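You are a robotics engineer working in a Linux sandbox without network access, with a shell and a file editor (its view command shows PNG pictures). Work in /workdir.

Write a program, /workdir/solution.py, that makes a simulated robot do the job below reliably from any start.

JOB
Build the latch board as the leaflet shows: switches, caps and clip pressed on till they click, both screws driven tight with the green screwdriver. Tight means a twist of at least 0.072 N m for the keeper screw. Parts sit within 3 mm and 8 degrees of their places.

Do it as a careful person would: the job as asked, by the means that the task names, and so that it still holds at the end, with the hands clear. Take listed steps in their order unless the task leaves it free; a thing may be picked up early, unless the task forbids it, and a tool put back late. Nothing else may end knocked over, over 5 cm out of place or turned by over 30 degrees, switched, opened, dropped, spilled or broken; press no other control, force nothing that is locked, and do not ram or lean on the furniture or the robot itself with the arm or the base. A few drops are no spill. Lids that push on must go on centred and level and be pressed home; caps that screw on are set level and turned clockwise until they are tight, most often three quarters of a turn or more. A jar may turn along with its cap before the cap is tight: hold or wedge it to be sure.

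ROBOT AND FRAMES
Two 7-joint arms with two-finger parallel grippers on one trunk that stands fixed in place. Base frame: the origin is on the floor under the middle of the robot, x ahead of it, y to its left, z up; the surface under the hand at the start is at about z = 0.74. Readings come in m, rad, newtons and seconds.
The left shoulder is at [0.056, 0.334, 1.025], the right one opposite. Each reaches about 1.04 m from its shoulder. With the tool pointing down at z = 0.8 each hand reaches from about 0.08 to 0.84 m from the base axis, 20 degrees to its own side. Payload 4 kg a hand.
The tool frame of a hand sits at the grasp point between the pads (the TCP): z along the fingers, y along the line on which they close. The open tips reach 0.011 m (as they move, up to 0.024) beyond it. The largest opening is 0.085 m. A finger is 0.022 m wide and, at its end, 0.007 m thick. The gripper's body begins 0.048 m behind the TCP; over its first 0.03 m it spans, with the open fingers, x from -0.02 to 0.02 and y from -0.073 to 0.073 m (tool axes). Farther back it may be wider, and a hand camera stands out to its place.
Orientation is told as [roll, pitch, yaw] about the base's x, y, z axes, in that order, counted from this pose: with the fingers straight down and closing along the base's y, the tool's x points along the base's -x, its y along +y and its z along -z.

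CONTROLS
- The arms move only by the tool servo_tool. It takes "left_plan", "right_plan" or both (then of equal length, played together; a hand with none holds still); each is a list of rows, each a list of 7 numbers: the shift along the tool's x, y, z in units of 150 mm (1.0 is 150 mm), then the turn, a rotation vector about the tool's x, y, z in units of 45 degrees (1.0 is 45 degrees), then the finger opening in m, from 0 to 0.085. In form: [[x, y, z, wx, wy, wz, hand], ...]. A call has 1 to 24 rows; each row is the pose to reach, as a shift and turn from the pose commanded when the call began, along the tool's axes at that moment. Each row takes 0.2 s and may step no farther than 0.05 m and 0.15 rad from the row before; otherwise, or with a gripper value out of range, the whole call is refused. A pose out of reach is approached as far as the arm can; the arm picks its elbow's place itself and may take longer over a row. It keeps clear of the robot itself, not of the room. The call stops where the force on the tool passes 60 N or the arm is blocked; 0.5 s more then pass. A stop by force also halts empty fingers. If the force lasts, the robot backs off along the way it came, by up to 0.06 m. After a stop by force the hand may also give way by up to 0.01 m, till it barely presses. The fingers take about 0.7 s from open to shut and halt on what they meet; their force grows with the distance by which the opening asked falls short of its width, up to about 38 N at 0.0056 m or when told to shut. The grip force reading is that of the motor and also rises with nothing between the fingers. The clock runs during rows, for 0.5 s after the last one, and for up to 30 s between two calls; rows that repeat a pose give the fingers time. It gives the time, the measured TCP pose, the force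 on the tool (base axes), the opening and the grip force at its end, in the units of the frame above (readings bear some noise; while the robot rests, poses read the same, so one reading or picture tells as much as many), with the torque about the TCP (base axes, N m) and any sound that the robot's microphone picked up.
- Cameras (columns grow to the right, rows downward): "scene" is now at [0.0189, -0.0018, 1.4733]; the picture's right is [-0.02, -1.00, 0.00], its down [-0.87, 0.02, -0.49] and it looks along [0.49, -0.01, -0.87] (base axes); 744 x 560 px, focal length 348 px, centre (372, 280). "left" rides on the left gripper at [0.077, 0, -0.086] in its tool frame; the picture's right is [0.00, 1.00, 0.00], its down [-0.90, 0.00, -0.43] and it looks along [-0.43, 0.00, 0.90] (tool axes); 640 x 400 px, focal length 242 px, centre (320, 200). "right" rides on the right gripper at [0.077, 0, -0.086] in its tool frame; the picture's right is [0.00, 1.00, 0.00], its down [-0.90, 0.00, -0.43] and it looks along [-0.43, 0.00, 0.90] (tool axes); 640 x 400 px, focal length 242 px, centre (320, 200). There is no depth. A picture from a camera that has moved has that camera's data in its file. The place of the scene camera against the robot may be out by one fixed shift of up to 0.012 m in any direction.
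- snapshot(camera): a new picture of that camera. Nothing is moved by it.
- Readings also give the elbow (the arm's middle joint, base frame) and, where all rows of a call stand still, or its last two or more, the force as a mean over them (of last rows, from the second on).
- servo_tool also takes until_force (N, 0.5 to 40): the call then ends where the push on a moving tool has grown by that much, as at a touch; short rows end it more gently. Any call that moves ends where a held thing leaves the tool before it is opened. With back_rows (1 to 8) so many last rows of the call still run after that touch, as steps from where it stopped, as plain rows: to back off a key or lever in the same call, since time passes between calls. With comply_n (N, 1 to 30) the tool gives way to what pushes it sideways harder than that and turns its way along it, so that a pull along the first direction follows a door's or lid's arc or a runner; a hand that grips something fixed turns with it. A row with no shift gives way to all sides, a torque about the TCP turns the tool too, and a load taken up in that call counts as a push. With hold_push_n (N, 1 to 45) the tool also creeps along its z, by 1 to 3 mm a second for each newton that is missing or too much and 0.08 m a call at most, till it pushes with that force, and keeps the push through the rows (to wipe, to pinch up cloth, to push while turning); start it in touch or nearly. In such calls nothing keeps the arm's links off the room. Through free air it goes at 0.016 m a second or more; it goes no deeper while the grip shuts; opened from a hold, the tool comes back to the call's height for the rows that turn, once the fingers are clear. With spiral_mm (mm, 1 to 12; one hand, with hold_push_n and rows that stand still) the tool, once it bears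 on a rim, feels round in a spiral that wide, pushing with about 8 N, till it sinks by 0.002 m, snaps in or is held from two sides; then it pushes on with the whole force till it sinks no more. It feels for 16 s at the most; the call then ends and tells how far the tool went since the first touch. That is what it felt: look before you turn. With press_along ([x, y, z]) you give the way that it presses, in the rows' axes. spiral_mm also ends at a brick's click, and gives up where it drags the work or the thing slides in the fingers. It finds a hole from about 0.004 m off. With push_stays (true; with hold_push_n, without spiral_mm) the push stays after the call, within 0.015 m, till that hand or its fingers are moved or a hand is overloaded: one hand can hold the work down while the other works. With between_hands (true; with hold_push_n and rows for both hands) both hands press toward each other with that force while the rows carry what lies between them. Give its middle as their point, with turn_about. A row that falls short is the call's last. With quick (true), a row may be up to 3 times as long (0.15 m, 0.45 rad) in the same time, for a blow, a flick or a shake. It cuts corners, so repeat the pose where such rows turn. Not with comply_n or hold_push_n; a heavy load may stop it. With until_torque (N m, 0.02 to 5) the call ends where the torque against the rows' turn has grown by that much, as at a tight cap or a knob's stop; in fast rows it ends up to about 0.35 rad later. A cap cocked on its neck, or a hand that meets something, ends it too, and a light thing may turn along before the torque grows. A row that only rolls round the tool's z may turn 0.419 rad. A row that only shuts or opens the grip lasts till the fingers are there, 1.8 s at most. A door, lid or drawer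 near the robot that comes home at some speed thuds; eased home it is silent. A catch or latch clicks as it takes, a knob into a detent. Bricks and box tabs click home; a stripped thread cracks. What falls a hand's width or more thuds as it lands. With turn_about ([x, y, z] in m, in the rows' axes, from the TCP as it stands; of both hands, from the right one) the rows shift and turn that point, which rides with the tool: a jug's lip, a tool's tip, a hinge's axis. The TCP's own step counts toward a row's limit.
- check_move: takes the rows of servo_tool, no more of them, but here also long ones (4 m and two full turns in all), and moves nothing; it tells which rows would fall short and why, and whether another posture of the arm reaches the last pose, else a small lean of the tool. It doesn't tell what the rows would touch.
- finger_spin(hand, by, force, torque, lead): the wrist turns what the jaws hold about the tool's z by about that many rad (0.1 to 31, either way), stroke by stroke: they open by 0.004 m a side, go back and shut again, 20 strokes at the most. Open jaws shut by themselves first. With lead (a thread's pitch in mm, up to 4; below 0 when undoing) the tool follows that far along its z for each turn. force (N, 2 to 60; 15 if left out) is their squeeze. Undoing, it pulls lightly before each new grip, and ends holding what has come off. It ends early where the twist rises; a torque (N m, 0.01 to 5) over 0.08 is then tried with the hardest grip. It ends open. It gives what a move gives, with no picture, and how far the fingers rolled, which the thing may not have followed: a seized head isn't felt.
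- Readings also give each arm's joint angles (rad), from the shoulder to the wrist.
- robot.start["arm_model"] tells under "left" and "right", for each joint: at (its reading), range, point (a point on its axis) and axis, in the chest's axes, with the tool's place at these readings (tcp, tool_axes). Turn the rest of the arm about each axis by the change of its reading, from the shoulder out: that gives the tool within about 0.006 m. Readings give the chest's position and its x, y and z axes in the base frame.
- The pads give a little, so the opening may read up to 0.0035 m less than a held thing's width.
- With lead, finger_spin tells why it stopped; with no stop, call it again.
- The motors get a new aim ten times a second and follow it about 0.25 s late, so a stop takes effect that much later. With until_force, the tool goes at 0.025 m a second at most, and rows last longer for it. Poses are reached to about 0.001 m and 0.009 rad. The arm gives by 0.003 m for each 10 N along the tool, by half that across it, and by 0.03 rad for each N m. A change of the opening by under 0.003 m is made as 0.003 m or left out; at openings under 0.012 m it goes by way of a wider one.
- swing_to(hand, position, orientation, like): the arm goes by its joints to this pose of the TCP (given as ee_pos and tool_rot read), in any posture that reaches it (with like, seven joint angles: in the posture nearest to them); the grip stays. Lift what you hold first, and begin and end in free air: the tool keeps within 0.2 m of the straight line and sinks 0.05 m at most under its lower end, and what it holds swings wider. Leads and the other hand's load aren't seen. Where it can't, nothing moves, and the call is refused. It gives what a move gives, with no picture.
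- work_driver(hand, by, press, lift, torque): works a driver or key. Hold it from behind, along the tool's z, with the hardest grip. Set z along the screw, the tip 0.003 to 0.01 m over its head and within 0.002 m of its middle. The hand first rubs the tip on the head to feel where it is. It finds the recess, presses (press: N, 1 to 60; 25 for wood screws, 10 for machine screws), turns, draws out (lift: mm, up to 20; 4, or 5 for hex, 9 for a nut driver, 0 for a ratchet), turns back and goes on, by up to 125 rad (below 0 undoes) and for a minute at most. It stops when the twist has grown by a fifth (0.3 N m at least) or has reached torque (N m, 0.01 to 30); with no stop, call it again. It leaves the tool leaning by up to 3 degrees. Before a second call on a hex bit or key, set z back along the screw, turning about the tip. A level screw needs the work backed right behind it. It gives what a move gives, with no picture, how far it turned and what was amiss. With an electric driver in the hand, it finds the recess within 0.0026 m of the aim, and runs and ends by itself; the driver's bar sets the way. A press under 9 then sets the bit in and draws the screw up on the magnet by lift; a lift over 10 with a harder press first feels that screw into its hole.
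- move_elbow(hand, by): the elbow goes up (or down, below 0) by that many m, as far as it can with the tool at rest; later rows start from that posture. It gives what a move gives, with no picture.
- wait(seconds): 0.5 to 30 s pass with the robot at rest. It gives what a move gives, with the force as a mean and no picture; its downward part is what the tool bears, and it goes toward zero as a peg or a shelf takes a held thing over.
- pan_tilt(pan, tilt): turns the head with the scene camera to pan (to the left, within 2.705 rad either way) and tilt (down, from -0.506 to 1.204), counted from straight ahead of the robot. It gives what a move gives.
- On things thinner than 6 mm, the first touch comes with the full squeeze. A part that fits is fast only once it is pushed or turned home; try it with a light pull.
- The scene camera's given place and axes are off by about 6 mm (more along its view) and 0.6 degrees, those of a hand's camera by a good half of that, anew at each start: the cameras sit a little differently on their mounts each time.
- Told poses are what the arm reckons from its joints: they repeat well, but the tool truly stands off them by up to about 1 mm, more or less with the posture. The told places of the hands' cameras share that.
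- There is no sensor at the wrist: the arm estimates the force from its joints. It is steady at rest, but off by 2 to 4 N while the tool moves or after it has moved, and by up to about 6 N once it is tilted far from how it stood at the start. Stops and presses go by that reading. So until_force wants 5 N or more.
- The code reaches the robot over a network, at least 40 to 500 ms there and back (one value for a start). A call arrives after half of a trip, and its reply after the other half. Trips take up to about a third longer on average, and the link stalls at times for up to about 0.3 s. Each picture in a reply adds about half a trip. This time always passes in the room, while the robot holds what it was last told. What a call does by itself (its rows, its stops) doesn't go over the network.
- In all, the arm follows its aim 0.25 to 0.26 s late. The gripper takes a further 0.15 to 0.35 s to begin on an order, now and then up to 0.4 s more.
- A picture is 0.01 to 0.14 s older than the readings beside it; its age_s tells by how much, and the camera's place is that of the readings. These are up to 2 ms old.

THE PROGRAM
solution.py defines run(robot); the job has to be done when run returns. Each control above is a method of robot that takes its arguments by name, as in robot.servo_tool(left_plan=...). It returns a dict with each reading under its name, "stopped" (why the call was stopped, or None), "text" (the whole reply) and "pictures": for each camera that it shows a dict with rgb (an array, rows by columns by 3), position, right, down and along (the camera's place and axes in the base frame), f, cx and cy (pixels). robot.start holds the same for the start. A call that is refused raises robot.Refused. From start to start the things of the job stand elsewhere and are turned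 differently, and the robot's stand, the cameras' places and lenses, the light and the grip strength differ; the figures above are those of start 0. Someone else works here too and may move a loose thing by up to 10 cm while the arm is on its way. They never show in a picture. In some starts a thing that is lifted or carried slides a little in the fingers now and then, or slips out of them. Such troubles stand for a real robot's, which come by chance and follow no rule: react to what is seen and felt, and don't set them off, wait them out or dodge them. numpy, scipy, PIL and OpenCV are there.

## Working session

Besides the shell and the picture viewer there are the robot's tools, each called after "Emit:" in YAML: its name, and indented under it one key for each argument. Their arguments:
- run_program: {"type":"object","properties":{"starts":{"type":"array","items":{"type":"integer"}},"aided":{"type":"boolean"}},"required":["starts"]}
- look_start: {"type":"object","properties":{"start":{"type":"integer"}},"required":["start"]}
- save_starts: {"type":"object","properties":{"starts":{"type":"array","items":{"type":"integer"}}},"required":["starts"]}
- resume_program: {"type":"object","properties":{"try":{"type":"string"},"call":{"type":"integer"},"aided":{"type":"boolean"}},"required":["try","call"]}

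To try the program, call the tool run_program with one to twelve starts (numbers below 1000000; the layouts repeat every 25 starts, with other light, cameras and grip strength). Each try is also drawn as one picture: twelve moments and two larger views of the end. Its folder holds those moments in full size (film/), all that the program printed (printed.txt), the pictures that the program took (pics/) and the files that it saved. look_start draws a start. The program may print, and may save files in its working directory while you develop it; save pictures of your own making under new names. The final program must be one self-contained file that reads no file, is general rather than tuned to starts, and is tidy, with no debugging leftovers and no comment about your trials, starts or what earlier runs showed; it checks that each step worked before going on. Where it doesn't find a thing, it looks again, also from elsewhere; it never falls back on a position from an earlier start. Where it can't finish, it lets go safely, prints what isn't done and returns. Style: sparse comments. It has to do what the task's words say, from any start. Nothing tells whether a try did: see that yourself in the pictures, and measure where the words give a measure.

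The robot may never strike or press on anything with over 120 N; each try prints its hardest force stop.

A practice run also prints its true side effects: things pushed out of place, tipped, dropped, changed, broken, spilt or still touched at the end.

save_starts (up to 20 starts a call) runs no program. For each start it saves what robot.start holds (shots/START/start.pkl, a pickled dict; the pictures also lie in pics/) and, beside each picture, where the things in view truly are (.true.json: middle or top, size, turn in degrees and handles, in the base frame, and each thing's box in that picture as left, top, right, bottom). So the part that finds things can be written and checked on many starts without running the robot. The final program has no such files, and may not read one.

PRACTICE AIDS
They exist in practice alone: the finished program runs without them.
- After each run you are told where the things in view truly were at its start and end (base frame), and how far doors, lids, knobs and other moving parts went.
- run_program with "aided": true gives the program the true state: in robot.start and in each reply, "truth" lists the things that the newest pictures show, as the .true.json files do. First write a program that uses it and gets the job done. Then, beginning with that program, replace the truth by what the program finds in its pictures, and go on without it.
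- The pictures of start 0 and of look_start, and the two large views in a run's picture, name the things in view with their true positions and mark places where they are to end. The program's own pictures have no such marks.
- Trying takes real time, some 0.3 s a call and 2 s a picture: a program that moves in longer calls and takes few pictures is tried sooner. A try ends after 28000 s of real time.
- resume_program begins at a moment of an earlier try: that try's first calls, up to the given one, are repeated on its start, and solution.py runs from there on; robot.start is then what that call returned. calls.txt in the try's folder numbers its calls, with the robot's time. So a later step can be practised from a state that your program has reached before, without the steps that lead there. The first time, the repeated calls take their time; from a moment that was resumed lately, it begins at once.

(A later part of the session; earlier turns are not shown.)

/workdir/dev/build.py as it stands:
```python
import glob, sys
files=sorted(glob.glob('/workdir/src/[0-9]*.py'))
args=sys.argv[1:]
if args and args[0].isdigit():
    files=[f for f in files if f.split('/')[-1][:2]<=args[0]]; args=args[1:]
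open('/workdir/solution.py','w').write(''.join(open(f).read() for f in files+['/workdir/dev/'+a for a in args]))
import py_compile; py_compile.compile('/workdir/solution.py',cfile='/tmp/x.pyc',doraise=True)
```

```bash
cd /workdir; ls runs | tail -3; grep -v "inspect" runs/042_start22/log.txt | cut -c1-220
```

```text
041_start24
041_start37
042_start22
   3    705  survey 
   4    708   . r 0 {'hand': 'right', 'by': 0.0986562242241179} [ 673.  -193.4  850.6] F [-3.3 -4.4 -2.9] Mz-0.55 w85.2 
  47    778   = measure_board (pic16 pic18 pic20 pic22) found 0.601 d[ 0.5  0.  -0.5] r[-0. -0. -0.]
  47    778  install  <screw -94,30>
  51    792   = measure_board (pic51) found 0.672 d[-0.6  0.5  0.1] r[ 0. -0. -0.]
  51    792   sound  <screw -94,30>
  55    803     . l 8 {'until_force': 6} [673.4  13.4 801.8] F [1.1 1.9 1.8] Mz0.08 w0.0 stopped in row 7 (left hand): FORCE
  55    803    = touch -9.65e-05
  56    804   = sound -9.65e-05
  56    804  install  <screw 94,30>
  59    814   = measure_board (pic59) found 0.694 d[-0.  -0.4 -0.1] r[-0. -0. -0.]
  59    814   sound  <screw 94,30>
  63    824     . r 8 {'until_force': 6} [ 673.1 -175.   801.5] F [-2.3 -0.6 -1. ] Mz0.10 w0.0 stopped in row 7 (right hand): FORCE
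  63    824    = touch -0.000401
  64    825   = sound -0.000401
  64    825  install  <spring 84,-30>
  66    829   = measure_board (pic66) found 0.724 d[0.2 0.1 0.1] r[ 0. -0.  0.]
  66    829   bed  <spring 84,-30>
  70    840     . r 8 {'until_force': 6} [ 613.5 -165.   777.1] F [-1.9 -0.3 -1.1] Mz0.05 w0.0 stopped in row 8 (right hand): FORCE
  70    840    = touch -0.00649
  71    842   = bed -0.00649
  71    842   retrieve  spring [ 612.9 -164.9  754.4]
  71    842    search  spring [ 612.9 -164.9  754.4] (0.26 0.2)
  75    849    = search False
  75    849    fish  spring [ 612.9 -164.9  754.4] ()
  84    869     = measure_board (pic77 pic79 pic82 pic84) found 0.664 d[ 0.1 -0.2  0.4] r[-0.   0.   0.1]
  84    869     = hull 353 mid [ 629.3 -162.4  760.3] size [13.  23.8 19.5] low 753.0
  93    890     = measure_board (pic86 pic88 pic90 pic93) found 0.679 d[ 0.1  0.3 -0.1] r[-0.  0. -0.]
  93    890     = hull 4386 mid [ 630.5 -162.5  760.6] size [29. 24. 26.] low 752.0
  93    890     = pose [ 630.2 -162.7  755.5] tilt 22 
  93    890     = plan_pinch (R [ 633.  -176.4  779.3][ 139.6 -113.6    0. ] 0.0198)
  96    908     . r 15 {'until_force': 5} [ 633.1 -176.   777.9] F [-2.2  0.1  2.5] Mz0.04 w20.4 
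  98    913     set_aside  R
  98    913      lay_down  R [471.    0.  744.9][0. 0. 0.] 0 0.02
 101    924       . r 6 {'until_force': 6} [457.1   0.2 768. ] F [-1.6  1.3 -0.7] Mz0.11 w8.8 stopped in row 6 (right hand): FORCE
 104    928      lose  <spring r0 [471.   0.] yaw0 s0.00>
 104    928       search  spring [471.    0.  744.9] (0.26 0.2 0.26)
 106    931       = search True
 106    931    = fish True
 106    931   = retrieve True
 106    931  !! install Trouble the spring was not on its seat
 106    931  recover  the spring was not on its seat
 106    931  install  <spring 84,-30>
 106    931   take  spring ..
 106    931    = find (<spring r0 [470.1   0. ] yaw-1 s0.88>)
 106    931    = plan <T R w10/22 lean0 roll0 st0.0 ->-1 g[ 0.   0.  20.4]>
 108    935    = approach <spring r0 [470.7  -0.1] yaw-1 s1.01>
 108    935    pick  <spring r0 [470.7  -0.1] yaw-1 s1.01> <T R w10/22 lean0 roll0 st0.0 ->-1 g[ 0.   0.  20.4]>
 110    940     . r 6 {'until_force': 6} [471.3   0.4 764. ] F [ 0.2 -1.   3. ] Mz0.26 w22.0 
 112    942   = take <T R w10/22 lean0 roll0 st0.0 ->-1 g[ 0.   0.  20.4]>
 112    942   insert  R <spring 84,-30> [ 613.3 -164.7  758.4][ -0.1  -0.  -90. ]
 114    946    = measure_board (pic114) found 0.664 d[ 0.1 -0.2 -0.1] r[ 0. -0.  0.]
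 116    950    . r 4 {'until_force': 6} [ 613.7 -165.1  778.1] F [-0.7  0.1 -1.3] Mz0.17 w9.6 
 116    950   = insert False
 120    956   = measure_board (pic120) found 0.722 d[-0.1  0.1 -0.3] r[ 0.   0.  -0.1]
 120    956   bed  <spring 84,-30>
 124    964     . r 8 {'until_force': 6} [ 614.2 -164.5  783. ] F [-2.8  0.4 -0.1] Mz0.09 w0.0 stopped in row 7 (right hand): FORCE
 124    964    = touch -0.000635
 125    966   = bed -0.000635
 125    966  finish 
 125    966   recover 
 126    970  end
```

```bash
cd /workdir; python dev/build.py trace.py; python -c "import solution"; rm -rf __pycache__
```

```text
(no output)
```

Emit:
run_program:
  starts: [100,101,102,103,104,105,106,107,108,109,110,111]

```text
start 100: the program ran to its end; ended at 3169 s after 1469 calls; force stops 0; side effects: none; picture: runs/043_start100/film.png
truly, at the start (base frame, m): cam lever middle [0.417, 0.224, 0.744], turned -12.0 degrees; cam lever middle [0.852, 0.365, 0.744], turned 9.0 degrees; latch slide middle [0.542, 0.399, 0.744], turned -166.0 degrees; return spring middle [0.716, -0.169, 0.745], turned 4.0 degrees; keeper bar middle [0.787, -0.095, 0.744], turned 89.0 degrees; black microswitch middle [0.759, 0.267, 0.745], turned -128.0 degrees; red microswitch middle [0.682, 0.264, 0.745], turned 154.0 degrees; grey microswitch middle [0.617, 0.299, 0.745], turned -178.0 degrees; push cap middle [0.609, 0.245, 0.745], turned 117.0 degrees; push cap middle [0.541, 0.039, 0.745], turned 137.0 degrees; push cap middle [0.508, 0.3, 0.745], turned 147.0 degrees; wire clip middle [0.753, -0.236, 0.747], turned 153.0 degrees; keeper screw middle [0.472, 0.086, 0.743], turned 158.0 degrees; keeper screw middle [0.528, 0.093, 0.743], turned 16.0 degrees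; screw rest middle [0.605, -0.145, 0.749], turned -90.0 degrees; green screwdriver middle [0.428, -0.024, 0.755], turned 93.0 degrees
truly, at the end (base frame, m): cam lever middle [0.782, 0.082, 0.751], turned -150.0 degrees; cam lever middle [0.73, 0.052, 0.754], turned -153.0 degrees; latch slide middle [0.719, 0.095, 0.754], turned -151.0 degrees; return spring middle [0.65, 0.048, 0.757], turned -151.0 degrees; keeper bar middle [0.753, 0.037, 0.763], turned -151.0 degrees; black microswitch middle [0.799, 0.063, 0.752], turned -151.0 degrees; red microswitch middle [0.749, 0.035, 0.754], turned -151.0 degrees; grey microswitch middle [0.698, 0.007, 0.756], turned -151.0 degrees; push cap middle [0.718, 0.051, 0.764], turned 95.0 degrees; push cap middle [0.764, 0.11, 0.762], turned -127.0 degrees; push cap middle [0.77, 0.079, 0.762], turned -133.0 degrees; push cap middle [0.694, 0.072, 0.765], turned 178.0 degrees; wire clip middle [0.675, 0.027, 0.762], turned 29.0 degrees; keeper screw middle [0.671, -0.009, 0.765], turned 174.0 degrees; keeper screw middle [0.835, 0.081, 0.758], turned -50.0 degrees; two keycap middle [0.545, 0.484, 0.746], turned -87.0 degrees
trouble: the spring was not on its seat
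trouble: the fingers missed the spring
trouble: the fingers missed the spring
trouble: the fingers missed the spring
trouble: no spring was found
trouble: the fingers missed the spring
trouble: no spring was found
trouble: the fingers missed the spring
trouble: the fingers missed the spring
not done: see that the spring is still in its pocket

start 101: the program ran to its end; ended at 1566 s after 755 calls; force stops 0; side effects: none; picture: runs/043_start101/film.png
truly, at the start (base frame, m): cam lever middle [0.562, 0.176, 0.744], turned 80.0 degrees; cam lever middle [0.64, 0.053, 0.744], turned -19.0 degrees; latch slide middle [0.514, 0.029, 0.744], turned -158.0 degrees; return spring middle [0.647, -0.424, 0.745], turned 148.0 degrees; keeper bar middle [0.765, -0.359, 0.744], turned -68.0 degrees; black microswitch middle [0.777, 0.029, 0.745], turned -101.0 degrees; red microswitch middle [0.512, -0.097, 0.745], turned -133.0 degrees; grey microswitch middle [0.429, 0.17, 0.745], turned -59.0 degrees; push cap middle [0.687, 0.068, 0.745], turned 89.0 degrees; push cap middle [0.753, -0.138, 0.745], turned 103.0 degrees; push cap middle [0.783, -0.089, 0.745], turned 148.0 degrees; push cap middle [0.552, -0.327, 0.745], turned -173.0 degrees; wire clip middle [0.734, 0.085, 0.747], turned -88.0 degrees; keeper screw middle [0.618, 0.003, 0.747], turned 83.0 degrees; green screwdriver middle [0.476, -0.252, 0.755], turned 96.0 degrees; screw rest middle [0.605, -0.345, 0.749], turned -90.0 degrees
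truly, at the end (base frame, m): cam lever middle [0.647, -0.141, 0.754], turned -90.0 degrees; cam lever middle [0.647, -0.081, 0.754], turned -89.0 degrees; latch slide middle [0.604, -0.129, 0.754], turned -90.0 degrees; return spring middle [0.613, -0.215, 0.755], turned 90.0 degrees; keeper bar middle [0.672, -0.13, 0.765], turned -90.0 degrees; black microswitch middle [0.672, -0.076, 0.755], turned -90.0 degrees; red microswitch middle [0.672, -0.134, 0.755], turned -91.0 degrees; grey microswitch middle [0.672, -0.192, 0.755], turned -90.0 degrees; push cap middle [0.613, -0.085, 0.765], turned 73.0 degrees; push cap middle [0.643, -0.094, 0.765], turned -164.0 degrees; push cap middle [0.643, -0.154, 0.765], turned -139.0 degrees; push cap middle [0.613, -0.165, 0.765], turned 167.0 degrees; wire clip middle [0.643, -0.202, 0.759], turned -90.0 degrees; keeper screw middle [0.674, -0.036, 0.763], turned 71.0 degrees; seven keycap middle [0.545, 0.4, 0.746], turned -101.0 degrees; green screwdriver middle [0.471, -0.251, 0.755], turned 95.0 degrees

start 102: the program ran to its end; ended at 3144 s after 1340 calls; force stops 0; side effects: none; picture: runs/043_start102/film.png
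truly, at the start (base frame, m): cam lever middle [0.563, 0.437, 0.744], turned -179.0 degrees; cam lever middle [0.742, 0.352, 0.744], turned -29.0 degrees; latch slide middle [0.487, 0.221, 0.744], turned -124.0 degrees; return spring middle [0.672, -0.157, 0.745], turned -37.0 degrees; keeper bar middle [0.751, -0.156, 0.744], turned 77.0 degrees; black microswitch middle [0.729, 0.206, 0.745], turned 176.0 degrees; red microswitch middle [0.764, 0.154, 0.745], turned 73.0 degrees; grey microswitch middle [0.66, 0.241, 0.745], turned -147.0 degrees; push cap middle [0.544, 0.019, 0.745], turned -77.0 degrees; push cap middle [0.758, 0.099, 0.745], turned -4.0 degrees; push cap middle [0.654, 0.308, 0.745], turned -74.0 degrees; wire clip middle [0.538, -0.102, 0.747], turned 63.0 degrees; keeper screw middle [0.617, -0.296, 0.744], turned 28.0 degrees; screw rest middle [0.605, -0.145, 0.749], turned -90.0 degrees; green screwdriver middle [0.454, -0.054, 0.755], turned 96.0 degrees; latch board middle [0.645, 0.07, 0.756], turned -90.0 degrees
truly, at the end (base frame, m): cam lever middle [0.435, 0.11, 0.748], turned 5.0 degrees; cam lever middle [0.375, 0.108, 0.748], turned 3.0 degrees; latch slide middle [0.425, 0.067, 0.748], turned 2.0 degrees; return spring middle [0.508, 0.079, 0.749], turned 2.0 degrees; keeper bar middle [0.751, -0.156, 0.744], turned 77.0 degrees; black microswitch middle [0.369, 0.133, 0.749], turned 2.0 degrees; red microswitch middle [0.427, 0.135, 0.749], turned 2.0 degrees; grey microswitch middle [0.485, 0.137, 0.749], turned 2.0 degrees; push cap middle [0.38, 0.074, 0.759], turned -145.0 degrees; push cap middle [0.388, 0.105, 0.759], turned -162.0 degrees; push cap middle [0.46, 0.077, 0.759], turned -115.0 degrees; push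 cap middle [0.448, 0.107, 0.759], turned 112.0 degrees; wire clip middle [0.496, 0.109, 0.753], turned -179.0 degrees; keeper screw middle [0.617, -0.296, 0.744], turned 28.0 degrees; keeper screw middle [0.785, 0.024, 0.743], turned -53.0 degrees; two keycap middle [0.545, 0.484, 0.746], turned -87.0 degrees
trouble: the red switch slipped out
trouble: the clip was not on its seat
trouble: the clip was not on its seat
trouble: the fingers met something beside the clip
trouble: the fingers met something beside the clip
trouble: the clip was not on its seat
trouble: the clip slid in the fingers
trouble: the spring was not on its seat
trouble: the fingers did not close on the spring as they should
trouble: the fingers did not close on the spring as they should
trouble: no spring was found
trouble: no spring was found
trouble: no spring was found
trouble: no spring was found
trouble: no spring was found
trouble: no spring was found
trouble: no spring was found
not done: seat the spring, seat the keeper bar, seat the screw, seat the screw, find the screwdriver, drive a screw tight, drive a screw tight, put the screwdriver back, see that the board lies flat, see that the spring is still in its pocket

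start 103: the program ran to its end; ended at 1427 s after 688 calls; force stops 0; side effects: none; picture: runs/043_start103/film.png
truly, at the start (base frame, m): cam lever middle [0.624, 0.275, 0.744], turned 178.0 degrees; cam lever middle [0.725, 0.313, 0.744], turned 80.0 degrees; latch slide middle [0.499, 0.361, 0.744], turned 53.0 degrees; return spring middle [0.555, -0.061, 0.745], turned -20.0 degrees; keeper bar middle [0.667, -0.249, 0.744], turned -93.0 degrees; black microswitch middle [0.759, 0.222, 0.745], turned -101.0 degrees; red microswitch middle [0.518, 0.148, 0.745], turned -2.0 degrees; grey microswitch middle [0.756, 0.15, 0.745], turned -75.0 degrees; push cap middle [0.477, 0.197, 0.745], turned 97.0 degrees; push cap middle [0.543, 0.202, 0.745], turned 30.0 degrees; push cap middle [0.646, 0.232, 0.745], turned 143.0 degrees; push cap middle [0.717, 0.255, 0.745], turned 169.0 degrees; wire clip middle [0.72, -0.26, 0.747], turned -73.0 degrees; keeper screw middle [0.48, -0.023, 0.743], turned -150.0 degrees; green screwdriver middle [0.389, -0.006, 0.755], turned 102.0 degrees; screw rest middle [0.605, -0.145, 0.749], turned -90.0 degrees
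truly, at the end (base frame, m): cam lever middle [0.647, 0.119, 0.754], turned -89.0 degrees; cam lever middle [0.647, 0.059, 0.754], turned -90.0 degrees; latch slide middle [0.604, 0.072, 0.754], turned -90.0 degrees; keeper bar middle [0.673, 0.071, 0.765], turned 90.0 degrees; black microswitch middle [0.672, 0.124, 0.755], turned -90.0 degrees; red microswitch middle [0.672, 0.066, 0.755], turned -90.0 degrees; grey microswitch middle [0.671, 0.008, 0.755], turned -90.0 degrees; push cap middle [0.613, 0.116, 0.765], turned -54.0 degrees; push cap middle [0.643, 0.107, 0.765], turned 126.0 degrees; push cap middle [0.613, 0.036, 0.765], turned -133.0 degrees; push cap middle [0.643, 0.047, 0.765], turned -152.0 degrees; wire clip middle [0.643, -0.001, 0.759], turned 90.0 degrees; keeper screw middle [0.673, 0.164, 0.763], turned 71.0 degrees; keeper screw middle [0.673, -0.024, 0.763], turned -161.0 degrees; two keycap middle [0.545, 0.484, 0.746], turned -87.0 degrees; start keycap middle [0.545, 0.542, 0.746], turned -94.0 degrees
trouble: the screwdriver slid off the screw
trouble: the screwdriver slipped out

start 104: the program ran to its end; ended at 1328 s after 648 calls; force stops 0; side effects: none; picture: runs/043_start104/film.png
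truly, at the start (base frame, m): cam lever middle [0.76, 0.111, 0.744], turned -132.0 degrees; cam lever middle [0.6, 0.33, 0.744], turned -142.0 degrees; latch slide middle [0.528, 0.142, 0.744], turned -96.0 degrees; return spring middle [0.656, -0.125, 0.745], turned -137.0 degrees; keeper bar middle [0.769, -0.122, 0.744], turned -91.0 degrees; black microswitch middle [0.747, 0.035, 0.745], turned 124.0 degrees; red microswitch middle [0.475, 0.144, 0.745], turned -90.0 degrees; grey microswitch middle [0.46, 0.064, 0.745], turned -79.0 degrees; push cap middle [0.55, -0.009, 0.745], turned -80.0 degrees; push cap middle [0.653, 0.212, 0.745], turned -96.0 degrees; push cap middle [0.539, 0.282, 0.745], turned -77.0 degrees; push cap middle [0.491, -0.036, 0.745], turned -87.0 degrees; wire clip middle [0.358, 0.128, 0.747], turned -47.0 degrees; keeper screw middle [0.634, -0.289, 0.743], turned 160.0 degrees; green screwdriver middle [0.494, -0.171, 0.755], turned 99.0 degrees; screw rest middle [0.605, -0.195, 0.749], turned -90.0 degrees
truly, at the end (base frame, m): cam lever middle [0.647, 0.069, 0.754], turned -89.0 degrees; cam lever middle [0.647, 0.008, 0.754], turned -87.0 degrees; latch slide middle [0.604, 0.021, 0.754], turned -90.0 degrees; keeper bar middle [0.673, 0.019, 0.765], turned -90.0 degrees; black microswitch middle [0.672, 0.074, 0.755], turned -91.0 degrees; red microswitch middle [0.672, 0.016, 0.755], turned -90.0 degrees; grey microswitch middle [0.672, -0.042, 0.755], turned -90.0 degrees; push cap middle [0.644, 0.056, 0.765], turned 74.0 degrees; push cap middle [0.614, 0.065, 0.765], turned -114.0 degrees; push cap middle [0.614, -0.015, 0.765], turned -145.0 degrees; push cap middle [0.644, -0.004, 0.765], turned 19.0 degrees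; wire clip middle [0.644, -0.052, 0.759], turned -90.0 degrees; keeper screw middle [0.674, -0.074, 0.763], turned -120.0 degrees; keeper screw middle [0.674, 0.114, 0.763], turned 88.0 degrees; two keycap middle [0.545, 0.434, 0.746], turned -87.0 degrees; start keycap middle [0.545, 0.492, 0.746], turned -94.0 degrees

start 105: the program ran to its end; ended at 1628 s after 694 calls; force stops 0; side effects: none; picture: runs/043_start105/film.png
truly, at the start (base frame, m): cam lever middle [0.394, 0.127, 0.744], turned -110.0 degrees; cam lever middle [0.846, 0.278, 0.744], turned 167.0 degrees; latch slide middle [0.381, 0.297, 0.744], turned -144.0 degrees; return spring middle [0.661, -0.295, 0.745], turned 18.0 degrees; keeper bar middle [0.767, -0.027, 0.744], turned 84.0 degrees; black microswitch middle [0.606, 0.269, 0.745], turned -91.0 degrees; red microswitch middle [0.49, 0.307, 0.745], turned 161.0 degrees; grey microswitch middle [0.535, 0.144, 0.745], turned -82.0 degrees; push cap middle [0.497, 0.253, 0.745], turned 87.0 degrees; push cap middle [0.561, 0.069, 0.745], turned -166.0 degrees; push cap middle [0.696, -0.156, 0.745], turned -33.0 degrees; push cap middle [0.547, -0.053, 0.745], turned 154.0 degrees; wire clip middle [0.513, 0.029, 0.747], turned -46.0 degrees; green screwdriver middle [0.463, -0.209, 0.755], turned 54.0 degrees; screw rest middle [0.605, -0.195, 0.749], turned -90.0 degrees; latch board middle [0.645, 0.02, 0.756], turned -90.0 degrees
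truly, at the end (base frame, m): cam lever middle [0.647, 0.068, 0.754], turned -88.0 degrees; cam lever middle [0.647, 0.008, 0.754], turned -89.0 degrees; latch slide middle [0.605, 0.02, 0.754], turned -90.0 degrees; keeper bar middle [0.674, 0.019, 0.765], turned 90.0 degrees; black microswitch middle [0.672, 0.074, 0.755], turned -90.0 degrees; red microswitch middle [0.672, 0.016, 0.755], turned -90.0 degrees; grey microswitch middle [0.672, -0.042, 0.755], turned -90.0 degrees; push cap middle [0.613, 0.065, 0.765], turned -114.0 degrees; push cap middle [0.643, 0.056, 0.765], turned -27.0 degrees; push cap middle [0.613, -0.015, 0.765], turned -51.0 degrees; push cap middle [0.643, -0.004, 0.765], turned 2.0 degrees; wire clip middle [0.643, -0.052, 0.759], turned -91.0 degrees; keeper screw middle [0.673, -0.074, 0.763], turned -155.0 degrees; keeper screw middle [0.674, 0.114, 0.763], turned 159.0 degrees; two keycap middle [0.545, 0.434, 0.746], turned -87.0 degrees; start keycap middle [0.545, 0.492, 0.746], turned -94.0 degrees
trouble: the latch slide slid in the fingers
trouble: the latch slide slipped out

start 106: the program ran to its end; ended at 1495 s after 645 calls; force stops 0; side effects: none; picture: runs/043_start106/film.png
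truly, at the start (base frame, m): cam lever middle [0.52, -0.024, 0.744], turned 0.0 degrees; cam lever middle [0.619, 0.336, 0.744], turned 95.0 degrees; latch slide middle [0.617, 0.241, 0.744], turned 8.0 degrees; return spring middle [0.651, -0.271, 0.745], turned 15.0 degrees; keeper bar middle [0.739, -0.113, 0.744], turned -79.0 degrees; black microswitch middle [0.438, 0.026, 0.745], turned 71.0 degrees; red microswitch middle [0.497, 0.227, 0.745], turned 83.0 degrees; grey microswitch middle [0.55, 0.131, 0.745], turned 103.0 degrees; push cap middle [0.766, 0.208, 0.745], turned 73.0 degrees; push cap middle [0.697, 0.169, 0.745], turned 155.0 degrees; push cap middle [0.537, -0.065, 0.745], turned -45.0 degrees; push cap middle [0.378, 0.074, 0.745], turned -112.0 degrees; wire clip middle [0.394, 0.01, 0.747], turned 29.0 degrees; keeper screw middle [0.378, -0.039, 0.743], turned -179.0 degrees; keeper screw middle [0.521, 0.069, 0.744], turned 144.0 degrees; green screwdriver middle [0.467, -0.233, 0.755], turned 113.0 degrees
truly, at the end (base frame, m): cam lever middle [0.648, 0.019, 0.754], turned -92.0 degrees; cam lever middle [0.647, -0.041, 0.754], turned -89.0 degrees; latch slide middle [0.604, -0.03, 0.754], turned -90.0 degrees; return spring middle [0.613, -0.113, 0.755], turned -90.0 degrees; keeper bar middle [0.673, -0.03, 0.765], turned -90.0 degrees; black microswitch middle [0.672, 0.025, 0.755], turned -90.0 degrees; red microswitch middle [0.672, -0.033, 0.755], turned -90.0 degrees; grey microswitch middle [0.672, -0.091, 0.755], turned -90.0 degrees; push cap middle [0.613, -0.064, 0.765], turned 24.0 degrees; push cap middle [0.643, -0.053, 0.765], turned -146.0 degrees; push cap middle [0.643, 0.007, 0.765], turned 148.0 degrees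; push cap middle [0.613, 0.016, 0.765], turned 60.0 degrees; wire clip middle [0.643, -0.101, 0.759], turned 91.0 degrees; keeper screw middle [0.674, 0.065, 0.763], turned 12.0 degrees; start keycap middle [0.545, 0.442, 0.746], turned -94.0 degrees; seven keycap middle [0.545, 0.5, 0.746], turned -101.0 degrees
trouble: the fingers met something beside the spring

start 107: the program ran to its end; ended at 1636 s after 708 calls; force stops 0; side effects: none; picture: runs/043_start107/film.png
truly, at the start (base frame, m): cam lever middle [0.432, 0.111, 0.744], turned -20.0 degrees; cam lever middle [0.747, 0.289, 0.744], turned 76.0 degrees; latch slide middle [0.673, 0.25, 0.744], turned 95.0 degrees; return spring middle [0.766, -0.288, 0.745], turned -116.0 degrees; keeper bar middle [0.812, -0.249, 0.744], turned 18.0 degrees; black microswitch middle [0.742, 0.194, 0.745], turned 64.0 degrees; red microswitch middle [0.592, 0.316, 0.745], turned -127.0 degrees; grey microswitch middle [0.829, 0.106, 0.745], turned 82.0 degrees; push cap middle [0.542, 0.043, 0.745], turned -85.0 degrees; push cap middle [0.816, -0.003, 0.745], turned 143.0 degrees; push cap middle [0.616, 0.072, 0.745], turned -138.0 degrees; push cap middle [0.571, 0.127, 0.745], turned -96.0 degrees; wire clip middle [0.581, 0.225, 0.747], turned -156.0 degrees; keeper screw middle [0.726, -0.185, 0.744], turned -180.0 degrees; keeper screw middle [0.62, -0.097, 0.743], turned -53.0 degrees; green screwdriver middle [0.53, -0.106, 0.755], turned 91.0 degrees
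truly, at the end (base frame, m): cam lever middle [0.697, 0.009, 0.754], turned -89.0 degrees; cam lever middle [0.696, 0.069, 0.754], turned -90.0 degrees; latch slide middle [0.654, 0.021, 0.754], turned -90.0 degrees; return spring middle [0.663, -0.064, 0.755], turned 90.0 degrees; keeper bar middle [0.724, 0.021, 0.765], turned 90.0 degrees; black microswitch middle [0.721, 0.074, 0.755], turned -89.0 degrees; red microswitch middle [0.722, 0.016, 0.755], turned -90.0 degrees; grey microswitch middle [0.722, -0.042, 0.755], turned -90.0 degrees; push cap middle [0.693, -0.004, 0.765], turned 1.0 degrees; push cap middle [0.663, -0.015, 0.765], turned -147.0 degrees; push cap middle [0.693, 0.056, 0.765], turned -179.0 degrees; push cap middle [0.663, 0.065, 0.765], turned 92.0 degrees; wire clip middle [0.693, -0.052, 0.759], turned 90.0 degrees; keeper screw middle [0.722, 0.114, 0.763], turned 81.0 degrees; two keycap middle [0.595, 0.434, 0.746], turned -87.0 degrees; start keycap middle [0.595, 0.492, 0.746], turned -94.0 degrees

start 108: the program ran to its end; ended at 996 s after 424 calls; force stops 1, the hardest at 86 N; side effects: lb cap1 is still touched; picture: runs/043_start108/film.png
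truly, at the start (base frame, m): cam lever middle [0.683, 0.257, 0.744], turned -175.0 degrees; cam lever middle [0.82, 0.241, 0.744], turned 89.0 degrees; latch slide middle [0.42, -0.079, 0.744], turned -15.0 degrees; return spring middle [0.745, -0.167, 0.745], turned 142.0 degrees; keeper bar middle [0.754, 0.063, 0.744], turned 106.0 degrees; black microswitch middle [0.431, 0.042, 0.745], turned -1.0 degrees; red microswitch middle [0.631, 0.166, 0.745], turned -81.0 degrees; grey microswitch middle [0.699, 0.208, 0.745], turned -125.0 degrees; push cap middle [0.545, 0.212, 0.745], turned 29.0 degrees; push cap middle [0.77, -0.118, 0.745], turned 114.0 degrees; push cap middle [0.467, 0.172, 0.745], turned 35.0 degrees; push cap middle [0.672, -0.248, 0.745], turned -25.0 degrees; wire clip middle [0.728, -0.231, 0.747], turned 134.0 degrees; keeper screw middle [0.556, -0.142, 0.743], turned 19.0 degrees; keeper screw middle [0.754, -0.32, 0.743], turned -75.0 degrees; green screwdriver middle [0.497, -0.269, 0.755], turned 102.0 degrees
truly, at the end (base frame, m): cam lever middle [0.488, -0.015, 0.753], turned 25.0 degrees; cam lever middle [0.543, 0.009, 0.756], turned 23.0 degrees; latch slide middle [0.549, -0.036, 0.753], turned 23.0 degrees; keeper bar middle [0.754, 0.063, 0.744], turned 106.0 degrees; black microswitch middle [0.474, 0.006, 0.755], turned 23.0 degrees; red microswitch middle [0.527, 0.028, 0.757], turned 23.0 degrees; grey microswitch middle [0.58, 0.051, 0.76], turned 22.0 degrees; push cap middle [0.514, -0.042, 0.762], turned -54.0 degrees; push cap middle [0.33, 0.448, 0.944], turned 80.0 degrees; push cap middle [0.467, 0.172, 0.745], turned 35.0 degrees; push cap middle [0.556, 0.009, 0.766], turned -120.0 degrees; wire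 clip middle [0.728, -0.231, 0.747], turned 134.0 degrees; keeper screw middle [0.754, -0.32, 0.743], turned -75.0 degrees; start keycap middle [0.545, 0.442, 0.746], turned -94.0 degrees; seven keycap middle [0.545, 0.5, 0.746], turned -101.0 degrees; two keycap middle [0.545, 0.384, 0.746], turned -87.0 degrees
trouble: the left hand did not arrive: out of reach
trouble: the left hand did not arrive: out of reach
trouble: the left hand did not arrive: out of reach
trouble: the left hand did not arrive: out of reach
trouble: the left hand did not arrive: out of reach
trouble: the left hand did not arrive: out of reach
trouble: the left hand did not arrive: out of reach
trouble: the left hand did not arrive: out of reach
trouble: the left hand did not arrive: out of reach
trouble: the left hand did not arrive: out of reach
trouble: the left hand did not arrive: out of reach
trouble: the left hand did not arrive: out of reach
trouble: the left hand did not arrive: out of reach
trouble: the left hand did not arrive: out of reach
trouble: the left hand did not arrive: out of reach
trouble: the left hand did not arrive: out of reach
not done: seat the cap, seat the cap, seat the clip, seat the spring, seat the keeper bar, seat the screw, seat the screw, find the screwdriver, drive a screw tight, drive a screw tight, put the screwdriver back, see that the board lies flat, see that the spring is still in its pocket
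trouble: the left hand did not arrive: out of reach
trouble: the left hand did not arrive: out of reach
trouble: the left hand did not arrive: stopped in row 3 (left hand): the force on the tool passed its limit at 86 N (the readings are from after the stop); the commanded pose is now the measured one

start 109: the program ran to its end; ended at 2206 s after 992 calls; force stops 0; side effects: none; picture: runs/043_start109/film.png
truly, at the start (base frame, m): cam lever middle [0.531, 0.015, 0.744], turned -25.0 degrees; cam lever middle [0.733, 0.18, 0.744], turned 5.0 degrees; latch slide middle [0.536, 0.204, 0.744], turned 85.0 degrees; return spring middle [0.679, -0.3, 0.745], turned 12.0 degrees; keeper bar middle [0.739, -0.21, 0.744], turned -86.0 degrees; black microswitch middle [0.458, 0.01, 0.745], turned 127.0 degrees; red microswitch middle [0.538, 0.306, 0.745], turned -180.0 degrees; grey microswitch middle [0.766, 0.072, 0.745], turned -130.0 degrees; push cap middle [0.75, 0.134, 0.745], turned -5.0 degrees; push cap middle [0.685, 0.167, 0.745], turned -107.0 degrees; push cap middle [0.489, -0.251, 0.745], turned -50.0 degrees; push cap middle [0.588, -0.349, 0.745], turned 139.0 degrees; wire clip middle [0.418, 0.173, 0.747], turned 24.0 degrees; keeper screw middle [0.532, -0.252, 0.743], turned 22.0 degrees; keeper screw middle [0.529, -0.028, 0.743], turned 154.0 degrees; two keycap middle [0.545, 0.384, 0.746], turned -87.0 degrees
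truly, at the end (base frame, m): cam lever middle [0.647, 0.018, 0.754], turned -90.0 degrees; cam lever middle [0.646, -0.042, 0.754], turned -88.0 degrees; latch slide middle [0.604, -0.031, 0.754], turned -90.0 degrees; return spring middle [0.612, -0.115, 0.755], turned -90.0 degrees; keeper bar middle [0.672, -0.024, 0.765], turned 91.0 degrees; black microswitch middle [0.672, 0.024, 0.755], turned -90.0 degrees; red microswitch middle [0.672, -0.034, 0.755], turned -90.0 degrees; grey microswitch middle [0.672, -0.092, 0.755], turned -90.0 degrees; push cap middle [0.643, -0.054, 0.765], turned -108.0 degrees; push cap middle [0.643, 0.006, 0.765], turned 88.0 degrees; push cap middle [0.613, 0.015, 0.765], turned -145.0 degrees; push cap middle [0.613, -0.065, 0.765], turned 112.0 degrees; wire clip middle [0.643, -0.102, 0.759], turned 91.0 degrees; keeper screw middle [0.65, 0.06, 0.753], turned 160.0 degrees; keeper screw middle [0.67, 0.071, 0.763], turned 166.0 degrees; start keycap middle [0.545, 0.442, 0.746], turned -94.0 degrees
trouble: the fingers missed the screw
trouble: the screw lies where no grasp reaches it
trouble: the fingers missed the screw
trouble: the screw lies where no grasp reaches it
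trouble: the fingers missed the screw
trouble: the fingers missed the screw
trouble: the fingers missed the screw
trouble: the fingers missed the screw
trouble: the screw lies where no grasp reaches it
trouble: the keeper bar would not line up with its posts
trouble: the keeper bar would not line up with its posts
trouble: the keeper bar would not line up with its posts
trouble: the keeper bar would not line up with its posts
trouble: the keeper bar would not line up with its posts
trouble: the keeper bar would not line up with its posts
trouble: the keeper bar would not line up with its posts
not done: seat the screw, seat the screw, find the screwdriver, drive a screw tight, drive a screw tight, put the screwdriver back, see that the board lies flat, see that the spring is still in its pocket

start 110: the program ran to its end; ended at 1265 s after 643 calls; force stops 0; side effects: none; picture: runs/043_start110/film.png
truly, at the start (base frame, m): cam lever middle [0.426, 0.29, 0.744], turned 150.0 degrees; cam lever middle [0.557, 0.301, 0.744], turned 48.0 degrees; latch slide middle [0.682, 0.177, 0.744], turned 140.0 degrees; return spring middle [0.694, -0.169, 0.745], turned -4.0 degrees; keeper bar middle [0.742, -0.115, 0.744], turned 84.0 degrees; black microswitch middle [0.794, 0.27, 0.745], turned 108.0 degrees; red microswitch middle [0.586, 0.228, 0.745], turned -113.0 degrees; grey microswitch middle [0.821, 0.199, 0.745], turned -123.0 degrees; push cap middle [0.515, 0.216, 0.745], turned 161.0 degrees; push cap middle [0.773, 0.131, 0.745], turned 2.0 degrees; push cap middle [0.527, 0.07, 0.745], turned -163.0 degrees; push cap middle [0.596, 0.165, 0.745], turned 87.0 degrees; wire clip middle [0.531, -0.243, 0.747], turned 91.0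 degrees; keeper screw middle [0.786, -0.108, 0.743], turned -37.0 degrees; keeper screw middle [0.417, -0.047, 0.743], turned 104.0 degrees; two keycap middle [0.545, 0.384, 0.746], turned -87.0 degrees
truly, at the end (base frame, m): cam lever middle [0.647, -0.041, 0.754], turned -91.0 degrees; cam lever middle [0.647, 0.019, 0.754], turned -89.0 degrees; latch slide middle [0.604, -0.03, 0.754], turned -90.0 degrees; return spring middle [0.613, -0.114, 0.755], turned 90.0 degrees; keeper bar middle [0.673, -0.031, 0.765], turned 90.0 degrees; black microswitch middle [0.672, 0.024, 0.755], turned -90.0 degrees; red microswitch middle [0.672, -0.034, 0.755], turned -90.0 degrees; grey microswitch middle [0.672, -0.092, 0.755], turned -90.0 degrees; push cap middle [0.613, -0.064, 0.765], turned -74.0 degrees; push cap middle [0.613, 0.016, 0.765], turned -50.0 degrees; push cap middle [0.643, 0.006, 0.765], turned 11.0 degrees; push cap middle [0.643, -0.054, 0.765], turned 134.0 degrees; wire clip middle [0.643, -0.102, 0.759], turned -93.0 degrees; keeper screw middle [0.674, 0.064, 0.763], turned 63.0 degrees; start keycap middle [0.545, 0.442, 0.746], turned -94.0 degrees; green screwdriver middle [0.476, -0.267, 0.755], turned 95.0 degrees

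start 111: the program ran to its end; ended at 1314 s after 633 calls; force stops 0; side effects: none; picture: runs/043_start111/film.png
truly, at the start (base frame, m): cam lever middle [0.473, -0.029, 0.744], turned -83.0 degrees; cam lever middle [0.564, 0.035, 0.744], turned 151.0 degrees; latch slide middle [0.416, 0.037, 0.744], turned 92.0 degrees; return spring middle [0.542, -0.196, 0.745], turned 163.0 degrees; keeper bar middle [0.735, -0.356, 0.744], turned 87.0 degrees; black microswitch middle [0.75, -0.165, 0.745], turned 13.0 degrees; red microswitch middle [0.803, 0.184, 0.745], turned -100.0 degrees; grey microswitch middle [0.77, -0.101, 0.745], turned 18.0 degrees; push cap middle [0.513, -0.071, 0.745], turned -58.0 degrees; push cap middle [0.68, 0.078, 0.745], turned -36.0 degrees; push cap middle [0.529, 0.095, 0.745], turned -97.0 degrees; push cap middle [0.664, -0.36, 0.745], turned -160.0 degrees; wire clip middle [0.549, -0.024, 0.747], turned -90.0 degrees; keeper screw middle [0.521, -0.006, 0.743], turned 17.0 degrees; keeper screw middle [0.579, -0.459, 0.744], turned 164.0 degrees; green screwdriver middle [0.376, -0.236, 0.755], turned 87.0 degrees
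truly, at the end (base frame, m): cam lever middle [0.647, -0.141, 0.754], turned -89.0 degrees; cam lever middle [0.648, -0.081, 0.754], turned -93.0 degrees; latch slide middle [0.604, -0.13, 0.754], turned -91.0 degrees; return spring middle [0.612, -0.214, 0.755], turned 90.0 degrees; keeper bar middle [0.673, -0.13, 0.765], turned 90.0 degrees; black microswitch middle [0.672, -0.076, 0.755], turned -90.0 degrees; red microswitch middle [0.672, -0.134, 0.755], turned -90.0 degrees; grey microswitch middle [0.672, -0.192, 0.755], turned -90.0 degrees; push cap middle [0.643, -0.094, 0.765], turned -140.0 degrees; push cap middle [0.613, -0.085, 0.765], turned -91.0 degrees; push cap middle [0.613, -0.165, 0.765], turned -22.0 degrees; push cap middle [0.643, -0.154, 0.765], turned 135.0 degrees; wire clip middle [0.643, -0.202, 0.759], turned -90.0 degrees; keeper screw middle [0.674, -0.036, 0.763], turned 27.0 degrees; green screwdriver middle [0.374, -0.237, 0.755], turned 86.0 degrees; seven keycap middle [0.545, 0.4, 0.746], turned -101.0 degrees
```

```bash
cd /workdir; stat -c '%y' runs/043_*/log.txt | cut -c12-19 | tr '\n' ' '; echo; f=runs/043_start108/log.txt; n=$(grep -n "!!" $f | head -1 | cut -d: -f1); sed -n "$((n-62)),$((n+14))p" $f | cut -c1-240
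```

```text
01:39:47 01:18:33 01:32:55 01:17:31 01:14:39 01:20:18 01:17:29 01:20:42 01:07:43 01:20:22 01:14:24 01:16:25 
 237    443     . l 8 {'until_force': 6} [611.    9.2 797.3] F [-0.8 -1.3  2.8] Mz0.00 w0.0 stopped in row 6 (left hand): FORCE
 237    443    = touch 0.0031
 238    445    . l 8 {'hold_push_n': 30} [610.5   9.2 796.3] F [ 0.6 -1.5 30.5] Mz0.10 w0.0 
 239    448    . l 8 {'hold_push_n': 38} [610.4   9.2 796.2] F [ 0.3 -2.3 39. ] Mz0.10 w0.0 
 240    450    . l 8 {'hold_push_n': 45} [610.3   9.2 796.1] F [-0.2 -1.7 47.5] Mz0.09 w0.0 
 242    451     = measure_board (pic242) found 0.121 d[ 0. -0.  0.] r[0. 0. 0.]
 242    451    = verify pic242 [-1.6  0.3 -0.1] r[-0. -0. -0.]
 245    456     . l 8 {'until_force': 6} [611.    9.  797.1] F [ 1.4 -1.6  1.5] Mz-0.08 w0.0 stopped in row 6 (left hand): FORCE
 245    456    = touch 0.0029
 246    458    . l 8 {'hold_push_n': 45} [610.5   9.4 796.2] F [ 1.6 -1.4 44.1] Mz-0.03 w0.0 
 248    459     = measure_board (pic248) found 0.129 d[ 0. -0.  0.] r[0. 0. 0.]
 248    459    = verify pic248 NONE
 251    464     . l 8 {'until_force': 6} [610.7   8.8 797.2] F [-0.1 -1.3  2.3] Mz0.05 w0.0 stopped in row 6 (left hand): FORCE
 251    464    = touch 0.003
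 252    466    . l 8 {'hold_push_n': 45} [609.8   9.5 796.1] F [ 0.5 -0.7 45.3] Mz0.08 w0.0 
 253    467   = press False
 254    467    = measure_board (pic254) found 0.0835 d[ 0. -0.  0.] r[0. 0. 0.]
 254    467   = verify pic254 NONE
 254    467   inspect  [609.   15.5 759.8] 0.153 (pic254)
 256    472   = inspect pic256
 256    472    = measure_board (pic256) found 0.0672 d[ 0. -0.  0.] r[0. 0. 0.]
 256    472   = verify pic256 NONE
 256    472   inspect  [609.   15.5 759.8] 0.153 (pic254 pic256)
 258    476   = inspect pic258
 258    476    = measure_board (pic258) found 0.0689 d[ 0. -0.  0.] r[0. 0. 0.]
 258    476   = verify pic258 NONE
 258    476   retrieve  cap [609.   15.5 759.8] ([609.   15.5 759.8][  0.1  -0.  -89.1])
 258    476    search  cap [609.   15.5 759.8] (0.26 0.2)
 258    476     inspect  [609.   15.5 759.8] 0.26 ()
 260    479     = inspect pic260
 260    479     inspect  [609.   15.5 759.8] 0.2 (pic260)
 263    488     = inspect pic263
 263    488    = search False
 263    488    fish  cap [609.   15.5 759.8] ([609.   15.5 759.8][  0.1  -0.  -89.1])
 263    488     inspect  [609.   15.5 759.8] 0.22 () 0.5
 265    491     = inspect pic265
 265    491     inspect  [609.   15.5 759.8] 0.22 (pic265) 0.5
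 269    500     = inspect pic269
 269    500     inspect  [609.   15.5 759.8] 0.22 (pic265 pic269) 0.5
 271    506     = inspect pic271
 271    506     inspect  [609.   15.5 759.8] 0.22 (pic265 pic269 pic271) 0.5
 273    509     = inspect pic273
 273    509     = measure_board (pic265 pic269 pic271 pic273) found 0.08 d[0. 0. 0.] r[0. 0. 0.]
 273    509     = hull 339 mid [618.4  32.3 767.1] size [17.3 13.  28.2] low 753.0
 273    509     inspect  [618.4  32.3 767.1] 0.145 () 0.5
 275    513     = inspect pic275
 275    513     inspect  [618.4  32.3 767.1] 0.145 (pic275) 0.5
 278    522     = inspect pic278
 278    522     inspect  [618.4  32.3 767.1] 0.145 (pic275 pic278) 0.5
 282    531     = inspect pic282
 282    531     inspect  [618.4  32.3 767.1] 0.145 (pic275 pic278 pic282) 0.5
 285    540     = inspect pic285
 285    540     = measure_board (pic275 pic278 pic282 pic285) found 0.0717 d[0. 0. 0.] r[0. 0. 0.]
 285    540     = hull 3381 mid [618.1  32.5 767. ] size [17. 21. 31.] low 752.0
 285    540     = pose [619.1  33.3 766.6] tilt 176 
 285    540     = plan_pinch (L [619.1  33.3 785.3][  98.3 -150.8   -0. ] 0.024)
 289    559     . l 14 {'until_force': 6} [619.2  33.2 785.5] F [ 0.4 -1.3  2.4] Mz0.13 w24.0 
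 291    564     set_aside  L
 291    564      lay_down  L [471.   0. 740.][0. 0. 0.] 0 0.02
 292    568       regroup  L
 295    582        . l 0 {'hand': 'left'} [ 480.4  300.6 1020.5] F [ 0.  -1.1 -0.9] Mz0.01 w14.0 
 295    582       = regroup 
 297    588      !! lay_down Trouble the left hand did not arrive: out of reach
 297    588     !! set_aside Trouble the left hand did not arrive: out of reach
 297    588    !! fish Trouble the left hand did not arrive: out of reach
 297    588   !! retrieve Trouble the left hand did not arrive: out of reach
 297    588  !! install Trouble the left hand did not arrive: out of reach
 297    588  recover  the left hand did not arrive: out of reach
 298    590   set_aside  L
 298    590    lay_down  L [471.   0. 740.][0. 0. 0.] 0 0.02
 299    591     regroup  L
 302    604      . l 0 {'hand': 'left'} [ 480.5  300.3 1020.4] F [ 0.4 -1.7 -0.7] Mz0.07 w14.0 
 302    604     = regroup 
 304    611    !! lay_down Trouble the left hand did not arrive: out of reach
 304    611   !! set_aside Trouble the left hand did not arrive: out of reach
 304    611  !! recover Trouble the left hand did not arrive: out of reach
 304    611  recover  the left hand did not arrive: out of reach
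```

```bash
cd /workdir; f=runs/043_start100/log.txt; n=$(grep -n "!!" $f | head -1 | cut -d: -f1); sed -n "$((n-75)),$((n+70))p" $f | grep -v "inspect" | cut -c1-200
```

```text
 619   1227    = measure_board (pic619) found 0.531 d[-0.1 -0.4 -0. ] r[ 0. -0.  0.]
 619   1227   = line_up tip [ -2.5   1.5 156.2] head [673.9 -16.7 779.1]
 622   1232   . l 9 {'until_force': 5} [660.9  -9.3 926. ] F [-1.1 -0.5 -1.3] Mz0.10 w28.8 stopped in row 9 (left hand): FORCE
 622   1232   = sunk 0.00863
 623   1238    . l 24 {'hold_push_n': 10, 'until_torque': 0.3} [667.   -7.4 925.4] F [-1.2  0.  -0.2] Mz0.01 w28.8 stopped in row 17 (left hand): the torque grew by the amount asked
 623   1238   = twirl True
 624   1239    . l 11 {'hold_push_n': 10, 'until_torque': 0.22} [667.1  -7.1 925.4] F [-0.1  0.3 -0.3] Mz0.05 w28.8 stopped in row 4 (left hand): the torque grew by the amount asked
 624   1239   = twirl True
 625   1241    . l 11 {'hold_push_n': 10, 'until_torque': 0.22} [667.2  -7.4 925.4] F [-1.1 -0.2  1. ] Mz0.00 w28.8 stopped in row 4 (left hand): the torque grew by the amount asked
 625   1241   = twirl True
 625   1241   = sunk 0.00974
 625   1241   withdraw  L <screw 94,30>
 629   1248  = drive 
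 629   1248  return_driver 
 629   1248   hand_over  L
 636   1260    = measure_driver found None tip [ -4.2   0.2 154.5] d[-1.7 -1.3 -1.7] r[ 0.4 -0.6 -0. ]
 637   1265    . r 19 {'until_force': 10} [499.3   4.8 866.4] F [-0.3 -0.3  0.1] Mz0.02 w54.8 
 637   1265    seize  R 1
 639   1267    = seize [0. 0. 0.][0. 0. 0.]
 643   1271    = measure_driver found None tip [117.2  -0.    4.5] d[ 2.9 -0.7  3.4] r[ 0.  -1.2 -0.2]
 643   1271   lay_down  R [428.  -30.9 752.9][-3.2  3.1 92.6] 0
 647   1285    . r 7 {'until_force': 6} [429.1 -40.2 764.7] F [-0.1 -1.2  1.8] Mz0.11 w26.8 stopped in row 7 (right hand): FORCE
 650   1288   = find (<screwdriver r0 [427.7 -24.7] yaw93 s1.00>)
 650   1288   lose  <screwdriver r0 [427.7 -24.7] yaw93 s1.00>
 650   1288    search  screwdriver [427.7 -24.7 752.5] (0.26 0.2 0.26)
 652   1291    = search True
 652   1291   = find (<screwdriver r0 [424.  -28.4] yaw91 s0.89>)
 652   1291  settle_board 
 659   1311   = riding None
 659   1311   = measure_board (pic656 pic659) found 0.0726 d[-0.  0.  0.] r[0. 0. 0.]
 659   1311  = settle_board 0.0726
 659   1311  install  <spring 84,-30>
 661   1316   = measure_board (pic661) found 0.0829 d[-0.  0.  0.] r[0. 0. 0.]
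 661   1316   bed  <spring 84,-30>
 665   1327     . r 8 {'until_force': 6} [615.   -5.7 776.6] F [ 1.1 -0.5  1.9] Mz0.06 w0.0 
 665   1327    = touch -0.00821
 666   1328   = bed -0.00821
 666   1328   retrieve  spring [614.1  -5.8 755.7]
 666   1328    search  spring [614.1  -5.8 755.7] (0.26 0.2)
 674   1349    = search False
 674   1349    fish  spring [614.1  -5.8 755.7] ()
 683   1368     = measure_board (pic676 pic679 pic681 pic683) found 0.0832 d[-0.  0.  0.] r[0. 0. 0.]
 683   1368     = hull 479 mid [730.9   5.5 760.2] size [30.3 19.5 30.3] low 744.3
 695   1402     = measure_board (pic685 pic688 pic692 pic695) found 0.0522 d[-0.  0.  0.] r[0. 0. 0.]
 695   1402     = hull NONE
 695   1402    = fish False
 695   1402   = retrieve False
 695   1402  !! install Trouble the spring was not on its seat
 695   1402  recover  the spring was not on its seat
 695   1402  install  <spring 84,-30>
 695   1402   take  spring ..
 695   1402     search  spring [ 606.8 -146.1  740. ] (0.172 0.172)
 701   1416     = search False
 701   1416     search  spring [ 853. -521.  740.] (0.172 0.172)
 709   1434     = search False
 709   1434     survey 
 735   1472     search  spring [803.3 122.8 740. ] (0.172 0.172)
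 740   1505     = search False
 740   1505     search  spring [747.4  90.5 740. ] (0.172 0.172)
 744   1512     = search False
 744   1512     search  spring [ 605.5 -148.4  740. ] (0.172 0.172)
 750   1528     = search False
 750   1528     search  spring [ 939.4 -140.5  740. ] (0.172 0.172)
 756   1542     = search False
 756   1542     fish  spring [645.4  77.8 750.9]
 770   1578      = measure_board (pic760 pic763 pic768 pic770) found 0.0897 d[-0.  0.  0.] r[0. 0. 0.]
 770   1578      = hull 50 mid [716.9  -6.8 744.4] size [10.8  8.7  6.5] low 742.2
 781   1607      = measure_board (pic772 pic775 pic777 pic781) found 0.0507 d[-0.  0.  0.] r[0. 0. 0.]
 781   1607      = hull 675 mid [702.6 -12.9 754.2] size [10. 11. 17.] low 748.0
 781   1607      = pose [694.8 -11.3 754.2] tilt 27 
 781   1607      = plan_pinch (R [694.8 -11.3 778.3][179.9  -6.7   0. ] 0.0198)
 784   1623      . r 15 {'until_force': 5} [693.8 -10.1 793.6] F [ 0.7 -0.8  2.8] Mz0.09 w19.6 stopped in row 7 (right hand): FORCE
 786   1627     !! fish Trouble the fingers missed the spring
 786   1627    !! find Trouble the fingers missed the spring
 786   1627   !! take Trouble the fingers missed the spring
 786   1627  !! install Trouble the fingers missed the spring
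 786   1627  recover  the fingers missed the spring
 786   1627  install  <spring 84,-30>
```

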